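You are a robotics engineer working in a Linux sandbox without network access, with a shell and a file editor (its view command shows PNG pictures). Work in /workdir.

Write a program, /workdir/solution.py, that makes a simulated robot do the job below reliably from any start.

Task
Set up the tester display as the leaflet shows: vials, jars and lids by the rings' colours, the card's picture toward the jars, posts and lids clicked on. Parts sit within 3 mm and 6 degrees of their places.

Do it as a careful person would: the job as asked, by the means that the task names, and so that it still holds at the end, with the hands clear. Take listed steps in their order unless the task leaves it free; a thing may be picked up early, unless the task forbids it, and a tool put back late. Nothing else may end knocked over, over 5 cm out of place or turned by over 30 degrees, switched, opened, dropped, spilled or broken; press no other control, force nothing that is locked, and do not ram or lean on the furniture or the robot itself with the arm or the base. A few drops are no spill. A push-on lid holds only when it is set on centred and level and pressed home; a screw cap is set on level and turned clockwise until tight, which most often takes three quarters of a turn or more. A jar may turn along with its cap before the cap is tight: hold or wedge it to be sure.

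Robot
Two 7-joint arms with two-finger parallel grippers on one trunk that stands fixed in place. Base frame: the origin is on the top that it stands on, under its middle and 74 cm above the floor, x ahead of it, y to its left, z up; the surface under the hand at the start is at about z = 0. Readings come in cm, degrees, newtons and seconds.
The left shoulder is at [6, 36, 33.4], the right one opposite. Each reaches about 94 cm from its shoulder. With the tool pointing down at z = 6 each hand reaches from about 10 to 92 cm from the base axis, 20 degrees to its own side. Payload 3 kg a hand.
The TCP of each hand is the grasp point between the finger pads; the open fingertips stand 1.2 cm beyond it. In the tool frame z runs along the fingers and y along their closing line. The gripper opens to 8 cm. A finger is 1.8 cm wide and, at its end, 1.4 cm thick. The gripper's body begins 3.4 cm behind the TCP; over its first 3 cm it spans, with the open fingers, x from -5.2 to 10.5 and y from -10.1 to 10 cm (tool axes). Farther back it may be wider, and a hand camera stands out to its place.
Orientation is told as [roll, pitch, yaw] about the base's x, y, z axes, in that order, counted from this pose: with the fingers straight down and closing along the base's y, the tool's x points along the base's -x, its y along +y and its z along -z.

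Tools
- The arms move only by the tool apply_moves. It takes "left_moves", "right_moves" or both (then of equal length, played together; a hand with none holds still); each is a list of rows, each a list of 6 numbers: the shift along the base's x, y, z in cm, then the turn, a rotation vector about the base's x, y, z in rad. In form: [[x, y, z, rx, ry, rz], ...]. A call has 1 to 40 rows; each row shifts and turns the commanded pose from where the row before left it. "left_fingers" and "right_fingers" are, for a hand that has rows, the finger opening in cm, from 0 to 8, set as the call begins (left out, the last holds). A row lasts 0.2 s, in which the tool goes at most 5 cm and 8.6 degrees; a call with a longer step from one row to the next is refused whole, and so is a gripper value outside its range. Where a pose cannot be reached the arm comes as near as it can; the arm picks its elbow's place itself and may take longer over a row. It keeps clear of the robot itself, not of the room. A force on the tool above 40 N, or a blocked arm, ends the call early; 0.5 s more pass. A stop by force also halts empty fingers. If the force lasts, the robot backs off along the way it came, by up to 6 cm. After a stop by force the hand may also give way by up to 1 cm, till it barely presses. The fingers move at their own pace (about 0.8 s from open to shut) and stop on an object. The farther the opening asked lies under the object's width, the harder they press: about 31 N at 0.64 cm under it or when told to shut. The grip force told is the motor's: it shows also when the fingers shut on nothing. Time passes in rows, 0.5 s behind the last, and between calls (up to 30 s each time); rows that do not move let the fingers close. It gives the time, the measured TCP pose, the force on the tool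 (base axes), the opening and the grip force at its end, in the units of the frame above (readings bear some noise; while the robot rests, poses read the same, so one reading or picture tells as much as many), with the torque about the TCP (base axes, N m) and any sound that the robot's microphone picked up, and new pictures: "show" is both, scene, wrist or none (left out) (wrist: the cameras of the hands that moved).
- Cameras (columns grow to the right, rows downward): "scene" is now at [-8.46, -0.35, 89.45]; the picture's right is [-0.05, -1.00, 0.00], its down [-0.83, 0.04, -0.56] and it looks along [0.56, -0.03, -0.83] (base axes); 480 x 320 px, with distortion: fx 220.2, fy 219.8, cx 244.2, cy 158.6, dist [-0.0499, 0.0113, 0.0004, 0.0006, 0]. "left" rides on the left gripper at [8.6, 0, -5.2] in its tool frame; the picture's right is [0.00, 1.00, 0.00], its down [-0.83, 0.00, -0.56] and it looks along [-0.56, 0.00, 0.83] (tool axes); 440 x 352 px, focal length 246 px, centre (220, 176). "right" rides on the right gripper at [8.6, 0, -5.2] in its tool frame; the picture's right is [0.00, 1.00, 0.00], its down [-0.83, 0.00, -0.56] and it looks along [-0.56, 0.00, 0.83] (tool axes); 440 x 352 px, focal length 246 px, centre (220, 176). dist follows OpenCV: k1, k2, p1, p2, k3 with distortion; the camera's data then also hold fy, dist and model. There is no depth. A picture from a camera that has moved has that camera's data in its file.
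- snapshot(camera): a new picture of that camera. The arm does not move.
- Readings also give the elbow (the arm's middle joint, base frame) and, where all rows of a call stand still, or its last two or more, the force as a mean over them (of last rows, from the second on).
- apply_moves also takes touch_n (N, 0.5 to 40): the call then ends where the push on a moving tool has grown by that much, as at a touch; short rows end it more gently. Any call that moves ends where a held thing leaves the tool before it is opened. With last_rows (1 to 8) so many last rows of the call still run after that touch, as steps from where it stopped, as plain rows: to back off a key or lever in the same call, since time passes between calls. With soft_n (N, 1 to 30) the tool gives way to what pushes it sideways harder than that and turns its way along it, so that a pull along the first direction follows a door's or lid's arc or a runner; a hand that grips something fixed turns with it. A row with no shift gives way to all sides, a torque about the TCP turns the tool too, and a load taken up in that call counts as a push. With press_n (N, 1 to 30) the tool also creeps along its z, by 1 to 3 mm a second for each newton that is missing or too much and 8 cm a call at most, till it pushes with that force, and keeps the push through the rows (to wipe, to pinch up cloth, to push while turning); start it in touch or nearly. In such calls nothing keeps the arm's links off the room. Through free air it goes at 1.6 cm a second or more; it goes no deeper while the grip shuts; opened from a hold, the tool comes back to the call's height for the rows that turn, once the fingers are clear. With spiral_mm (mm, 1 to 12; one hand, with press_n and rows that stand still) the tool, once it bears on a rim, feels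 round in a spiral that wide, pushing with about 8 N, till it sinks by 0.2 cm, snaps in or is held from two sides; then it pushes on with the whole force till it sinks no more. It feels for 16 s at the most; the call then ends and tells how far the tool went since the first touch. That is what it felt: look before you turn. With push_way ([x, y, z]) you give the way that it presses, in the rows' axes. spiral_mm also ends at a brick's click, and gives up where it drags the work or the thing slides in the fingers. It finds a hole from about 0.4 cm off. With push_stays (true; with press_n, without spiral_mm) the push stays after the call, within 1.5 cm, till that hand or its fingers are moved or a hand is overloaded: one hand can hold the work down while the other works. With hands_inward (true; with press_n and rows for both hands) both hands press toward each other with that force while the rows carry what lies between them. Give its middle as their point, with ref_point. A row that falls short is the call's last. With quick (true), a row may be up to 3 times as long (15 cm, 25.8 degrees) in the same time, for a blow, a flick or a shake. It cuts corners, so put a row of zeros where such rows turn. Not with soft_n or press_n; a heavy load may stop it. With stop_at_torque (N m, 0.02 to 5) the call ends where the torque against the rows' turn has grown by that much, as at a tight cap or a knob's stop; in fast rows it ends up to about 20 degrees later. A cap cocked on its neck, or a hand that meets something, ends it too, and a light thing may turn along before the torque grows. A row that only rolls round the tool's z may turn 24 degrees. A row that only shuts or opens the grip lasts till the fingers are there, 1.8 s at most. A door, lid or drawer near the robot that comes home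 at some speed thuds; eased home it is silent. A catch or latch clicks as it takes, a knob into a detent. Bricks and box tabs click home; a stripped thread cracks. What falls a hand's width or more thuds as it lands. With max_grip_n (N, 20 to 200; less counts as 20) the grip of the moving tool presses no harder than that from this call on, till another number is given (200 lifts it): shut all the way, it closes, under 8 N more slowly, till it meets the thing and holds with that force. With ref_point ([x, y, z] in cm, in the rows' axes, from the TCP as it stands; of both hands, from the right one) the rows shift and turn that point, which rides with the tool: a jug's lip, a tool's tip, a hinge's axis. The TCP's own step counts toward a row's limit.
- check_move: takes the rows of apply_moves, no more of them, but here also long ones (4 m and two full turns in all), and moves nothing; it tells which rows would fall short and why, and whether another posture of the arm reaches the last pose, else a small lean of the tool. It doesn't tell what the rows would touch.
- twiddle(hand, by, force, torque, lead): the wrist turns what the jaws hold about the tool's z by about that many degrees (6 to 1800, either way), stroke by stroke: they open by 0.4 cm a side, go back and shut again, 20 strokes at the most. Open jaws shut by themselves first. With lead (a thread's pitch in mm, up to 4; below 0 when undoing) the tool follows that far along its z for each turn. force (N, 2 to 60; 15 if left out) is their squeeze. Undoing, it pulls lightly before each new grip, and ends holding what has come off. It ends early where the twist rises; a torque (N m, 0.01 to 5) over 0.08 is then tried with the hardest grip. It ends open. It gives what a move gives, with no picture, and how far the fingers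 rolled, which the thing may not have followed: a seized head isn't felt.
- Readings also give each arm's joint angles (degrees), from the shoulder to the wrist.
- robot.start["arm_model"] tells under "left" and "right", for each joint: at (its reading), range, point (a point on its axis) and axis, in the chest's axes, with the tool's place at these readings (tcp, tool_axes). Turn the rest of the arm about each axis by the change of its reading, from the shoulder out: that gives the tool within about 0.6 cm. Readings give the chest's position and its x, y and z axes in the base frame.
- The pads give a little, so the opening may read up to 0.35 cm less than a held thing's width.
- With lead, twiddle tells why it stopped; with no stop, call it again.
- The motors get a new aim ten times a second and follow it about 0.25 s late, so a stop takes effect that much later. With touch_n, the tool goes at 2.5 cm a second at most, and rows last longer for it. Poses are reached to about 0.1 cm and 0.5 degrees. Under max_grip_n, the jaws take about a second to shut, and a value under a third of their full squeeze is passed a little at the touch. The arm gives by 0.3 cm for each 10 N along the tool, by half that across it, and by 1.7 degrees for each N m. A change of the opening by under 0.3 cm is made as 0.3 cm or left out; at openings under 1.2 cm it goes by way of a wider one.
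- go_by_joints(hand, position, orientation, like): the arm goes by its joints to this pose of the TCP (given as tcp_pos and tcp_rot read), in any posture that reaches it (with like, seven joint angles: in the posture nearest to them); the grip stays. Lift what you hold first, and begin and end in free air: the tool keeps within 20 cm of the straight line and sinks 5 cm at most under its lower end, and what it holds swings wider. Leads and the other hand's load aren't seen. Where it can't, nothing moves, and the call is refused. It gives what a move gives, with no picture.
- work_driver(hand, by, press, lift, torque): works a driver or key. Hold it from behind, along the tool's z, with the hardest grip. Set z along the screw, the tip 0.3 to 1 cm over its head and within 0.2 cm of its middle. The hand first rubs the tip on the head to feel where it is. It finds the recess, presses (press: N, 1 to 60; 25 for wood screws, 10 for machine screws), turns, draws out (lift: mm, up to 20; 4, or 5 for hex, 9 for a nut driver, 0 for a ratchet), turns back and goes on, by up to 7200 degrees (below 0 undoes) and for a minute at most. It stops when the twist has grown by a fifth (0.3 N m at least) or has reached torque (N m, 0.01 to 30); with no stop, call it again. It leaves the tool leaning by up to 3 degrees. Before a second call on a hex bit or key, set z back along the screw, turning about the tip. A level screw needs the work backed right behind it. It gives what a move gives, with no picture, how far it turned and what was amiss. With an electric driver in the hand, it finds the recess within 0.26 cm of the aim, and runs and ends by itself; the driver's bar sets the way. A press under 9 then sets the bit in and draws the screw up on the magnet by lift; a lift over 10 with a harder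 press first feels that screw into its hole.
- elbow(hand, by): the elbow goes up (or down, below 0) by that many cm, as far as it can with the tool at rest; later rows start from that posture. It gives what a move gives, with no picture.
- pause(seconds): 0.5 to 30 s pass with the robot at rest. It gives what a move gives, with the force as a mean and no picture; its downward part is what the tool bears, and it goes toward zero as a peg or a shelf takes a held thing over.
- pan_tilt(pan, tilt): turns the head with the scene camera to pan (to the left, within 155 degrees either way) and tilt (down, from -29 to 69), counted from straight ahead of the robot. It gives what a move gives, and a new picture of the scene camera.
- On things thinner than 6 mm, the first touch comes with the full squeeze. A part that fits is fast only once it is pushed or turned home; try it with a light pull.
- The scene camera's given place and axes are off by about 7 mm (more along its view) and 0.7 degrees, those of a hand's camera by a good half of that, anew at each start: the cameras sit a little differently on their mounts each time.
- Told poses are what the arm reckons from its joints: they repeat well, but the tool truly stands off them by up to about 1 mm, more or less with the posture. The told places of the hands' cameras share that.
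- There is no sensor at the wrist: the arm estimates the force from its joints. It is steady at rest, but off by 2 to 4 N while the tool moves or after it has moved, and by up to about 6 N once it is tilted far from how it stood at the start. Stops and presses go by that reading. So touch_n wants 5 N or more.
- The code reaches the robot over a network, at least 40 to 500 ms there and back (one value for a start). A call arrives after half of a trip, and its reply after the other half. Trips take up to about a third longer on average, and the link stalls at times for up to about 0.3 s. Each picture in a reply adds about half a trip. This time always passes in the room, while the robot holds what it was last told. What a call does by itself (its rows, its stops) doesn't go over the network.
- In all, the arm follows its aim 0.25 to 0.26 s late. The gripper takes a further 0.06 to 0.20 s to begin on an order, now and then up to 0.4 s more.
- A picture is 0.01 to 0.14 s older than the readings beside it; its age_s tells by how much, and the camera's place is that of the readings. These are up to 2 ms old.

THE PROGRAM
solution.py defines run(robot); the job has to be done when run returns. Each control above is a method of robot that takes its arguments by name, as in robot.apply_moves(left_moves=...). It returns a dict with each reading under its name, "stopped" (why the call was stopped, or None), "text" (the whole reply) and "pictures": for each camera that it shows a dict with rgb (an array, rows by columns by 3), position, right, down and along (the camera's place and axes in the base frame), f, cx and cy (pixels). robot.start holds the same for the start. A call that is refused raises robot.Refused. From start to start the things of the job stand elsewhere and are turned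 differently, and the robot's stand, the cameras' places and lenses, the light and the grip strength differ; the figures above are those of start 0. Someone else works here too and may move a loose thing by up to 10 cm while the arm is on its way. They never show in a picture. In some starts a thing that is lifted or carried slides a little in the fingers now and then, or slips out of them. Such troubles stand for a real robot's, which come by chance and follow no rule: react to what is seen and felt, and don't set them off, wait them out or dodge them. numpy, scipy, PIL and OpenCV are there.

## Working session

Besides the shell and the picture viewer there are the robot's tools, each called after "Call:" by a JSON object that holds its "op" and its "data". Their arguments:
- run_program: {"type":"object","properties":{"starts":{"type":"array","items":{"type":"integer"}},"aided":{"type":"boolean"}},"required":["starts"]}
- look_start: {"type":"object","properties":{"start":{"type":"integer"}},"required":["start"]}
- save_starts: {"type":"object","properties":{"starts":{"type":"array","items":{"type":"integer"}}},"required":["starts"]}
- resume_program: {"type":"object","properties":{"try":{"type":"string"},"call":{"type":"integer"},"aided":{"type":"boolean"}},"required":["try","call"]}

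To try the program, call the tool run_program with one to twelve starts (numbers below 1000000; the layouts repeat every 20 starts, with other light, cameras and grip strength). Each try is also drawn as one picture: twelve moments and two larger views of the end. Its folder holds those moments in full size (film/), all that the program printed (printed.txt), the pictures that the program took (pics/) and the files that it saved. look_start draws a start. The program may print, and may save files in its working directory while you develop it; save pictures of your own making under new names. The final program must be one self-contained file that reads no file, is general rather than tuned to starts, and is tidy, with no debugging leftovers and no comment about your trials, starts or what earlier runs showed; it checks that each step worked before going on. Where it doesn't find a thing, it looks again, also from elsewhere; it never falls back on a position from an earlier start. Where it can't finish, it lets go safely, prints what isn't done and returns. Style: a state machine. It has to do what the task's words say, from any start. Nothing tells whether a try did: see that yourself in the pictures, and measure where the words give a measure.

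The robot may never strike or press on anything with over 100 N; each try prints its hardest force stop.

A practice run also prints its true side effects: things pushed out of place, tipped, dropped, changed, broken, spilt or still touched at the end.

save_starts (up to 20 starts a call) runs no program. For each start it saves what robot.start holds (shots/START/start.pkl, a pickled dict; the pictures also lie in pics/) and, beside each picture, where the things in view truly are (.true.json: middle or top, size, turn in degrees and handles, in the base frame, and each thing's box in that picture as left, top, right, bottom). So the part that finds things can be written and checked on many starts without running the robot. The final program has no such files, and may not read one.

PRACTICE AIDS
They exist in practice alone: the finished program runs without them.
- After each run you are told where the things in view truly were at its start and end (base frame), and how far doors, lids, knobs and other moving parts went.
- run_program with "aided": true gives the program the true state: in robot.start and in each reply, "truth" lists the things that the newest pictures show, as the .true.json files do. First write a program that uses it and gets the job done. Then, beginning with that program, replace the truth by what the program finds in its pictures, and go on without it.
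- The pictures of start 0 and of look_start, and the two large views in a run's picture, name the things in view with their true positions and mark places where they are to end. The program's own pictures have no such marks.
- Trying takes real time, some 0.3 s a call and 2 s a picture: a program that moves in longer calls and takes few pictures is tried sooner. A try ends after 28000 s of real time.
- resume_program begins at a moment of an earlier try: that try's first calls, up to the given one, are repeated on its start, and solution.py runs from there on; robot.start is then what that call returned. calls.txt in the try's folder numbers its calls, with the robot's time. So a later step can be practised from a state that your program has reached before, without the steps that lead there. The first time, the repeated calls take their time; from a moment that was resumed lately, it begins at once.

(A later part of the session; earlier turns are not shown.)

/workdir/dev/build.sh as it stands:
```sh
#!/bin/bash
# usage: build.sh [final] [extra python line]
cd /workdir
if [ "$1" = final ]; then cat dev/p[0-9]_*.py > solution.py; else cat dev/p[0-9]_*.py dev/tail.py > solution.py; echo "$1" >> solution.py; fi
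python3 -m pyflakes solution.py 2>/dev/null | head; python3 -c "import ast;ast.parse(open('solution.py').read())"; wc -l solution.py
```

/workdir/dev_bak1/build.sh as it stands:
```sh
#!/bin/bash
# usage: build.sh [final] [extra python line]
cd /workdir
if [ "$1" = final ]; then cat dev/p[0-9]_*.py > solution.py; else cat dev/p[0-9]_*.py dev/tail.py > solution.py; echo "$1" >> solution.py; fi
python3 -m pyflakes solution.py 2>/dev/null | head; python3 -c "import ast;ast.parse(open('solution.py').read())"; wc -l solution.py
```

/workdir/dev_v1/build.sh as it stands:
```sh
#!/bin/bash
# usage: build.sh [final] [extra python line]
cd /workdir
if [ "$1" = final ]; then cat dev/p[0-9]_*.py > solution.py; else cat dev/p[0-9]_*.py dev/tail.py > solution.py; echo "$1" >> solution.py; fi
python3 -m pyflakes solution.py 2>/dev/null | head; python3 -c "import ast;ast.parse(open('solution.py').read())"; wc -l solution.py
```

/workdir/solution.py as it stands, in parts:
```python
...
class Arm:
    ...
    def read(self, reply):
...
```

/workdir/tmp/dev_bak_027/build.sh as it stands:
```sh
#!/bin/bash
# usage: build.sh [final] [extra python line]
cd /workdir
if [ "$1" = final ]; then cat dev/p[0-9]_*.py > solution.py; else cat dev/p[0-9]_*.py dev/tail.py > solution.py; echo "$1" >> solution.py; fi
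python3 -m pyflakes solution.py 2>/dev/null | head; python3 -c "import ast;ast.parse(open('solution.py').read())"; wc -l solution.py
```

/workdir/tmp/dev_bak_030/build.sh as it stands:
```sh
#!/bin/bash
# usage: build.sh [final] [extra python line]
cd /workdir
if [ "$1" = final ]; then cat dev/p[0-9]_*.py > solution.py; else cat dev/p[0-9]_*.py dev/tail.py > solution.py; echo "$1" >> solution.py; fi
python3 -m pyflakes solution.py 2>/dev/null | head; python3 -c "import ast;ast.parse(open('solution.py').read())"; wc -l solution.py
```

Call:
{"op": "run_program", "data": {"starts": [2,11,6,14]}}

```text
start 2: the program ran to its end; ended at 311 s after 167 calls; force stops 0; side effects: none; picture: runs/047_start2/film.png
truly, at the start (base frame, cm): display plinth middle [51.3, 3.3, 1.3], turned -107.0 degrees; display riser middle [46.5, -27.5, 2.6], turned 90.0 degrees; header card middle [36.2, -27.5, 4.8], turned 90.0 degrees; pink serum vial middle [59.1, -27.3, 3.8], turned 7.0 degrees; pink cream jar middle [67.6, 32.8, 1.6], turned 168.0 degrees; teal serum vial middle [66.7, -33.4, 1.1], turned -91.0 degrees; teal cream jar middle [59.0, 32.7, 2.2], turned 90.0 degrees; orange serum vial middle [67.6, -17.1, 3.2], turned 137.0 degrees; orange cream jar middle [52.0, 25.5, 2.2], turned 90.0 degrees; purple serum vial middle [65.4, -26.3, 3.2], turned 68.0 degrees; purple cream jar middle [52.0, 32.7, 2.2], turned 90.0 degrees; card post middle [41.0, 40.5, 4.6], turned 90.0 degrees; card post middle [52.0, 40.5, 4.6], turned 90.0 degrees; pink jar lid middle [38.0, 32.7, 1.3], turned 90.0 degrees; teal jar lid middle [38.0, 25.5, 1.3], turned 90.0 degrees; orange jar lid middle [45.0, 32.7, 1.3], turned 90.0 degrees
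truly, at the end (base frame, cm): display plinth middle [51.4, 3.3, 1.3], turned -107.0 degrees; display riser middle [46.5, -27.5, 2.6], turned 90.0 degrees; header card middle [36.2, -27.5, 4.8], turned 90.0 degrees; pink serum vial middle [59.1, -27.3, 3.8], turned 7.0 degrees; pink cream jar middle [67.6, 32.8, 1.6], turned 168.0 degrees; teal serum vial middle [66.7, -33.4, 1.1], turned -91.0 degrees; teal cream jar middle [59.0, 32.7, 2.2], turned 90.0 degrees; orange serum vial middle [67.6, -17.1, 3.2], turned 137.0 degrees; orange cream jar middle [52.0, 25.5, 2.2], turned 90.0 degrees; purple serum vial middle [65.4, -26.3, 3.2], turned 68.0 degrees; purple cream jar middle [52.0, 32.7, 2.2], turned 90.0 degrees; card post middle [60.2, 7.9, 5.4], turned 73.0 degrees; card post middle [56.1, -5.5, 5.4], turned 73.0 degrees; pink jar lid middle [38.0, 32.7, 1.3], turned 90.0 degrees; teal jar lid middle [38.0, 25.5, 1.3], turned 90.0 degrees; orange jar lid middle [45.0, 32.7, 1.3], turned 90.0 degrees
carry (post): practice drop
post: set
carry (post): practice drop
align (post): the left hand was stopped: stopped in row 10 (left hand): the held thing left the tool; the commanded pose is now the measured one
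post: set
stopped early
calls 167 pics 35 sim 310s real 344s

start 11: the program ran to its end; ended at 343 s after 168 calls; force stops 0; side effects: none; picture: runs/047_start11/film.png
truly, at the start (base frame, cm): display plinth middle [52.1, -6.9, 1.3], turned 151.0 degrees; display riser middle [42.4, -34.0, 2.6], turned -85.0 degrees; header card middle [36.2, -37.5, 4.8], turned 90.0 degrees; pink serum vial middle [55.1, -33.4, 3.8], turned 84.0 degrees; pink cream jar middle [64.9, 20.2, 1.6], turned -37.0 degrees; teal serum vial middle [60.1, -49.4, 3.8], turned -54.0 degrees; teal cream jar middle [59.0, 22.7, 2.2], turned 90.0 degrees; orange serum vial middle [57.2, -27.2, 3.8], turned -109.0 degrees; orange cream jar middle [52.0, 15.5, 2.2], turned 90.0 degrees; purple serum vial middle [65.6, -38.5, 3.2], turned 116.0 degrees; purple cream jar middle [52.8, 24.5, 2.2], turned -142.0 degrees; card post middle [41.0, 30.5, 4.6], turned 90.0 degrees; card post middle [52.0, 30.5, 4.6], turned 90.0 degrees; pink jar lid middle [38.0, 22.7, 1.3], turned 90.0 degrees; teal jar lid middle [38.0, 15.5, 1.3], turned 90.0 degrees; orange jar lid middle [45.0, 22.7, 1.3], turned 90.0 degrees
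truly, at the end (base frame, cm): display plinth middle [52.2, -6.9, 1.3], turned 151.0 degrees; display riser middle [42.4, -34.0, 2.6], turned -85.0 degrees; header card middle [36.2, -37.5, 4.8], turned 90.0 degrees; pink cream jar middle [64.9, 20.2, 1.6], turned -37.0 degrees; teal cream jar middle [59.0, 22.7, 2.2], turned 90.0 degrees; orange cream jar middle [52.0, 15.5, 2.2], turned 90.0 degrees; purple cream jar middle [52.8, 24.5, 2.2], turned -142.0 degrees; card post middle [42.6, -9.7, 5.4], turned 151.0 degrees; card post middle [54.8, -16.5, 5.4], turned -29.0 degrees; pink jar lid middle [38.0, 22.7, 1.3], turned 90.0 degrees; teal jar lid middle [38.0, 15.5, 1.3], turned 90.0 degrees; orange jar lid middle [45.0, 22.7, 1.3], turned 90.0 degrees; purple jar lid middle [45.0, 15.5, 1.3], turned 90.0 degrees; display leaflet middle [21.1, 5.6, 13.3], turned 92.0 degrees; display board middle [48.0, -37.5, 1.1], turned 90.0 degrees; jar board middle [48.0, 23.5, 0.3], turned 90.0 degrees
carry (post): practice drop
carry (post): the right hand was stopped: stopped in row 6 (right hand): the held thing left the tool; the commanded pose is now the measured one
post: set
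carry (post): practice drop
post: set
stopped early
calls 168 pics 35 sim 343s real 408s

start 6: the program ran to its end; ended at 486 s after 202 calls; force stops 0; side effects: none; picture: runs/047_start6/film.png
truly, at the start (base frame, cm): display plinth middle [55.5, 8.9, 1.3], turned 166.0 degrees; display riser middle [46.5, -22.5, 2.6], turned 90.0 degrees; header card middle [36.2, -22.5, 4.8], turned 90.0 degrees; pink serum vial middle [54.1, -20.8, 3.8], turned -143.0 degrees; pink cream jar middle [58.8, 30.9, 2.2], turned -173.0 degrees; teal serum vial middle [62.1, -27.1, 3.8], turned 103.0 degrees; teal cream jar middle [68.4, 35.4, 1.6], turned 37.0 degrees; orange serum vial middle [54.4, -12.6, 3.8], turned -8.0 degrees; orange cream jar middle [52.8, 31.2, 2.2], turned 93.0 degrees; purple serum vial middle [58.0, -25.3, 3.8], turned 90.0 degrees; purple cream jar middle [52.4, 38.3, 2.2], turned 93.0 degrees; card post middle [41.0, 45.5, 4.6], turned 93.0 degrees; card post middle [52.0, 46.1, 4.6], turned 93.0 degrees; pink jar lid middle [38.4, 37.6, 1.3], turned 93.0 degrees; teal jar lid middle [38.8, 30.4, 1.3], turned 93.0 degrees; orange jar lid middle [45.4, 38.0, 1.3], turned 93.0 degrees
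truly, at the end (base frame, cm): display plinth middle [55.3, 8.6, 1.3], turned 166.0 degrees; display riser middle [46.5, -22.5, 2.6], turned 90.0 degrees; header card middle [36.2, -22.5, 4.8], turned 90.0 degrees; pink serum vial middle [54.1, -20.8, 3.8], turned -143.0 degrees; pink cream jar middle [58.8, 30.9, 2.2], turned -173.0 degrees; teal serum vial middle [62.1, -27.1, 3.8], turned 103.0 degrees; teal cream jar middle [68.4, 35.4, 1.6], turned 37.0 degrees; orange serum vial middle [54.4, -12.6, 3.8], turned -8.0 degrees; orange cream jar middle [52.8, 31.2, 2.2], turned 93.0 degrees; purple serum vial middle [58.0, -25.3, 3.8], turned 90.0 degrees; purple cream jar middle [52.4, 38.3, 2.2], turned 93.0 degrees; card post middle [46.8, 3.3, 5.4], turned -14.0 degrees; card post middle [60.4, 0.1, 5.4], turned 167.0 degrees; pink jar lid middle [38.4, 37.6, 1.3], turned 93.0 degrees; teal jar lid middle [38.8, 30.4, 1.3], turned 93.0 degrees; orange jar lid middle [45.4, 38.0, 1.3], turned 93.0 degrees
carry (post): practice drop
post: set
carry (post): practice drop
find_stopover (post): no grip is free and in reach
post: set
stopped early
calls 202 pics 42 sim 486s real 664s

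start 14: the program ran to its end; ended at 347 s after 179 calls; force stops 0; side effects: none; picture: runs/047_start14/film.png
truly, at the start (base frame, cm): display plinth middle [52.1, -2.0, 1.3], turned 82.0 degrees; display riser middle [46.3, -31.9, 2.6], turned 91.0 degrees; header card middle [36.0, -32.0, 4.8], turned 91.0 degrees; pink serum vial middle [56.6, -30.1, 3.8], turned 68.0 degrees; pink cream jar middle [67.9, 20.3, 1.6], turned 155.0 degrees; teal serum vial middle [40.6, -38.0, 3.8], turned -48.0 degrees; teal cream jar middle [67.3, 28.1, 1.6], turned -132.0 degrees; orange serum vial middle [57.7, -23.4, 3.8], turned 91.0 degrees; orange cream jar middle [52.0, 20.5, 2.2], turned 90.0 degrees; purple serum vial middle [57.8, -34.6, 3.8], turned 91.0 degrees; purple cream jar middle [53.1, 27.3, 2.2], turned -28.0 degrees; card post middle [41.0, 35.5, 4.6], turned 90.0 degrees; card post middle [52.0, 35.5, 4.6], turned 90.0 degrees; pink jar lid middle [38.0, 27.7, 1.3], turned 90.0 degrees; teal jar lid middle [38.0, 20.5, 1.3], turned 90.0 degrees; orange jar lid middle [45.0, 27.7, 1.3], turned 90.0 degrees
truly, at the end (base frame, cm): display plinth middle [52.1, -2.0, 1.3], turned 82.0 degrees; display riser middle [46.3, -31.9, 2.6], turned 91.0 degrees; header card middle [36.0, -32.0, 4.8], turned 91.0 degrees; pink serum vial middle [56.6, -30.1, 3.8], turned 68.0 degrees; teal serum vial middle [40.6, -38.0, 3.8], turned -48.0 degrees; orange serum vial middle [57.7, -23.4, 3.8], turned 91.0 degrees; orange cream jar middle [52.0, 20.5, 2.2], turned 90.0 degrees; purple serum vial middle [57.8, -34.6, 3.8], turned 91.0 degrees; purple cream jar middle [53.1, 27.3, 2.2], turned -28.0 degrees; card post middle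 [46.0, 5.9, 5.4], turned 82.0 degrees; card post middle [44.1, -8.0, 5.4], turned 82.0 degrees; pink jar lid middle [38.0, 27.7, 1.3], turned 90.0 degrees; teal jar lid middle [38.0, 20.5, 1.3], turned 90.0 degrees; orange jar lid middle [45.0, 27.7, 1.3], turned 90.0 degrees; purple jar lid middle [44.0, 17.2, 1.3], turned -88.0 degrees; display leaflet middle [19.2, 0.0, 13.3], turned 95.0 degrees
carry (post): practice drop
post: set
carry (post): practice drop
post: set
stopped early
calls 179 pics 37 sim 346s real 392s
```

```bash
cd /workdir && for s in 2 11 6 14; do echo "-- $s"; awk '/FORCED/{c=1} c' runs/047_start$s/log.txt | grep "find [0-9]* post q0.[6-9]\|find [0-9]* post q1\|TROUBLE" | cut -c1-130 | uniq; done; cd dev && ./build.sh final && awk 'length>130{print FILENAME": "FNR": "length}' ../solution.py; python3 -m pyflakes ../solution.py; sed -n 1,60p ../solution.py
```

```text
-- 2
[ 73   149s r 155] !! TROUBLE carry post practice drop
[ 80   163s r 167]   find 18 post q0.88 v1.00 (55.49,0.52,1.05) y75.2 t0.0
[ 80   163s r 168]   find 18 post q0.88 v1.00 (55.50,0.57,0.89) y-104.7 t0.2
[117   225s r 243] !! TROUBLE carry post practice drop
[124   238s r 254]   find 26 post q0.84 v1.00 (57.96,12.04,1.12) y75.5 t0.1
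[124   238s r 256]   find 26 post q0.84 v1.00 (57.95,12.11,0.88) y-104.4 t0.4
[138   264s r 283] !! TROUBLE align post the left hand was stopped: stopped in row 10 (left hand): the held thing left the tool; t
[144   274s r 295]   find 30 post q0.97 v1.00 (60.06,7.86,1.26) y72.5 t0.5
-- 11
[ 77   165s r 185] !! TROUBLE carry post practice drop
[ 84   179s r 198]   find 19 post q1.00 v1.00 (55.09,-14.25,1.06) y155.8 t0.2
[ 96   216s r 243] !! TROUBLE carry post the right hand was stopped: stopped in row 6 (right hand): the held thing left the tool; 
[102   225s r 251]   find 22 post q0.99 v0.99 (55.16,-14.77,1.07) y8.9 t0.5
[108   235s r 269]   find 24 post q0.77 v1.00 (55.16,-14.84,1.34) y8.5 t0.2
[138   290s r 335] !! TROUBLE carry post practice drop
[144   297s r 343]   find 30 post q0.91 v1.00 (42.54,-9.66,1.31) y150.5 t0.4
[150   305s r 362]   find 32 post q0.76 v1.00 (42.53,-9.59,1.43) y150.7 t1.0
-- 6
[ 77   161s r 179] !! TROUBLE carry post practice drop
[ 83   170s r 187]   find 19 post q1.00 v1.00 (60.20,2.95,1.23) y-17.1 t0.3
[ 89   180s r 210]   find 21 post q0.75 v1.00 (60.27,2.87,1.35) y162.4 t0.7
[119   242s r 281] !! TROUBLE carry post practice drop
[126   253s r 293]   find 27 post q0.92 v1.00 (45.78,2.53,2.04) y12.1 t92.5
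[130   264s r 311]   find 28 post q0.78 v1.00 (45.42,2.40,1.94) y14.6 t96.5
[135   286s r 334]   find 29 post q0.74 v1.00 (45.38,2.54,1.89) y13.9 t94.6
[135   286s r 345] !! TROUBLE find_stopover post no grip is free and in reach
[141   314s r 372]   find 30 post q0.78 v1.00 (46.00,2.54,2.04) y9.8 t96.8
[146   330s r 389]   find 31 post q0.73 v1.00 (45.35,2.41,1.83) y13.0 t97.2
[152   354s r 433]   find 33 post q0.78 v1.00 (45.68,2.56,2.34) y11.5 t99.1
[165   393s r 483]   find 34 post q0.95 v1.00 (33.95,10.28,0.93) y41.7 t90.0
[171   403s r 510]   find 36 post q0.72 v1.00 (33.95,10.27,0.98) y42.1 t90.0
-- 14
[ 77   156s r 167] !! TROUBLE carry post practice drop
[ 84   169s r 178]   find 19 post q0.93 v1.00 (45.08,-2.14,1.08) y83.1 t0.1
[120   227s r 251] !! TROUBLE carry post practice drop
[126   235s r 259]   find 27 post q0.95 v1.00 (41.03,10.38,1.11) y-153.5 t85.4
[131   248s r 272]   find 28 post q0.81 v1.00 (41.21,10.48,0.92) y26.9 t85.5
2157 solution.py
"""Sets up the tester display in the leaflet's order: posts, riser, card, vials, jars, lids.

Lengths are in cm and angles in degrees. A pose is a 4 x 4 matrix in the base frame. A part's
own frame has its origin in the middle of its underside, z up and x along its length.
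"""
from copy import copy
from dataclasses import dataclass
from functools import cache, cached_property
from itertools import product

import cv2
import numpy as np
from scipy.optimize import least_squares, linear_sum_assignment
from scipy.spatial.transform import Rotation

# ------------------------------------------------------------------------------------ poses

UP = np.array([0.0, 0.0, 1.0])
TOOL_DOWN = np.diag([-1.0, 1.0, -1.0])


def turn(axis, degrees):
    return Rotation.from_euler(axis, degrees, degrees=True).as_matrix()


def pose_of(position=(0, 0, 0), axes=None):
    pose = np.eye(4)
    pose[:3, 3] = position
    if axes is not None:
        pose[:3, :3] = axes
    return pose


def upright(x, y, z, yaw=0.0):
    return pose_of((x, y, z), turn("z", yaw))


def inverse(pose):
    axes = pose[:3, :3].T
    return pose_of(-axes @ pose[:3, 3], axes)


def apply(pose, points):
    return np.asarray(points, float) @ pose[:3, :3].T + pose[:3, 3]


def shifted(pose, shift):
    return pose_of(pose[:3, 3] + shift, pose[:3, :3])


def raised(pose, height):
    return shifted(pose, (height - pose[2, 3]) * UP)


def nudged(pose, twist):
    """The pose shifted by twist[:3] and turned about its origin by twist[3:] (radians)."""
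    return pose_of(pose[:3, 3] + twist[:3], cv2.Rodrigues(np.array(twist[3:], float))[0] @ pose[:3, :3])
def twist_between(start, end):
python3.13: No module named pyflakes
```

```bash
cd /workdir && python3 - <<'E'
import ast,re,collections
src=open('solution.py').read(); t=ast.parse(src)
names=set()
for n in ast.walk(t):
    if isinstance(n,(ast.FunctionDef,ast.ClassDef)): names.add(n.name)
    if isinstance(n,ast.Name) and isinstance(n.ctx,ast.Store): names.add(n.id)
    if isinstance(n,ast.alias): names.add((n.asname or n.name).split('.')[0])
    if isinstance(n,ast.Attribute) and isinstance(n.ctx,ast.Store): names.add(n.attr)
print([x for x in names if len(re.findall(r'\b'+x+r'\b',src))<2])
for f in ast.walk(t):
    if isinstance(f,ast.FunctionDef):
        st={n.id for n in ast.walk(f) if isinstance(n,ast.Name) and isinstance(n.ctx,ast.Store)}|{a.arg for a in f.args.args}
        ld={n.id for n in ast.walk(f) if isinstance(n,ast.Name) and isinstance(n.ctx,ast.Load)}
        u=st-ld-{'_','self'}
        if u: print(f.name,u)
print(re.findall(r'open\(|pickle|truth|_DROPS|practice',src))
E
md5sum solution.py; cp solution.py tmp/final_048.py
```

```text
['__str__']
edges {'eye'}
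[]
cfb6a9fbcb1eca8f072407a16ce23270  solution.py
```

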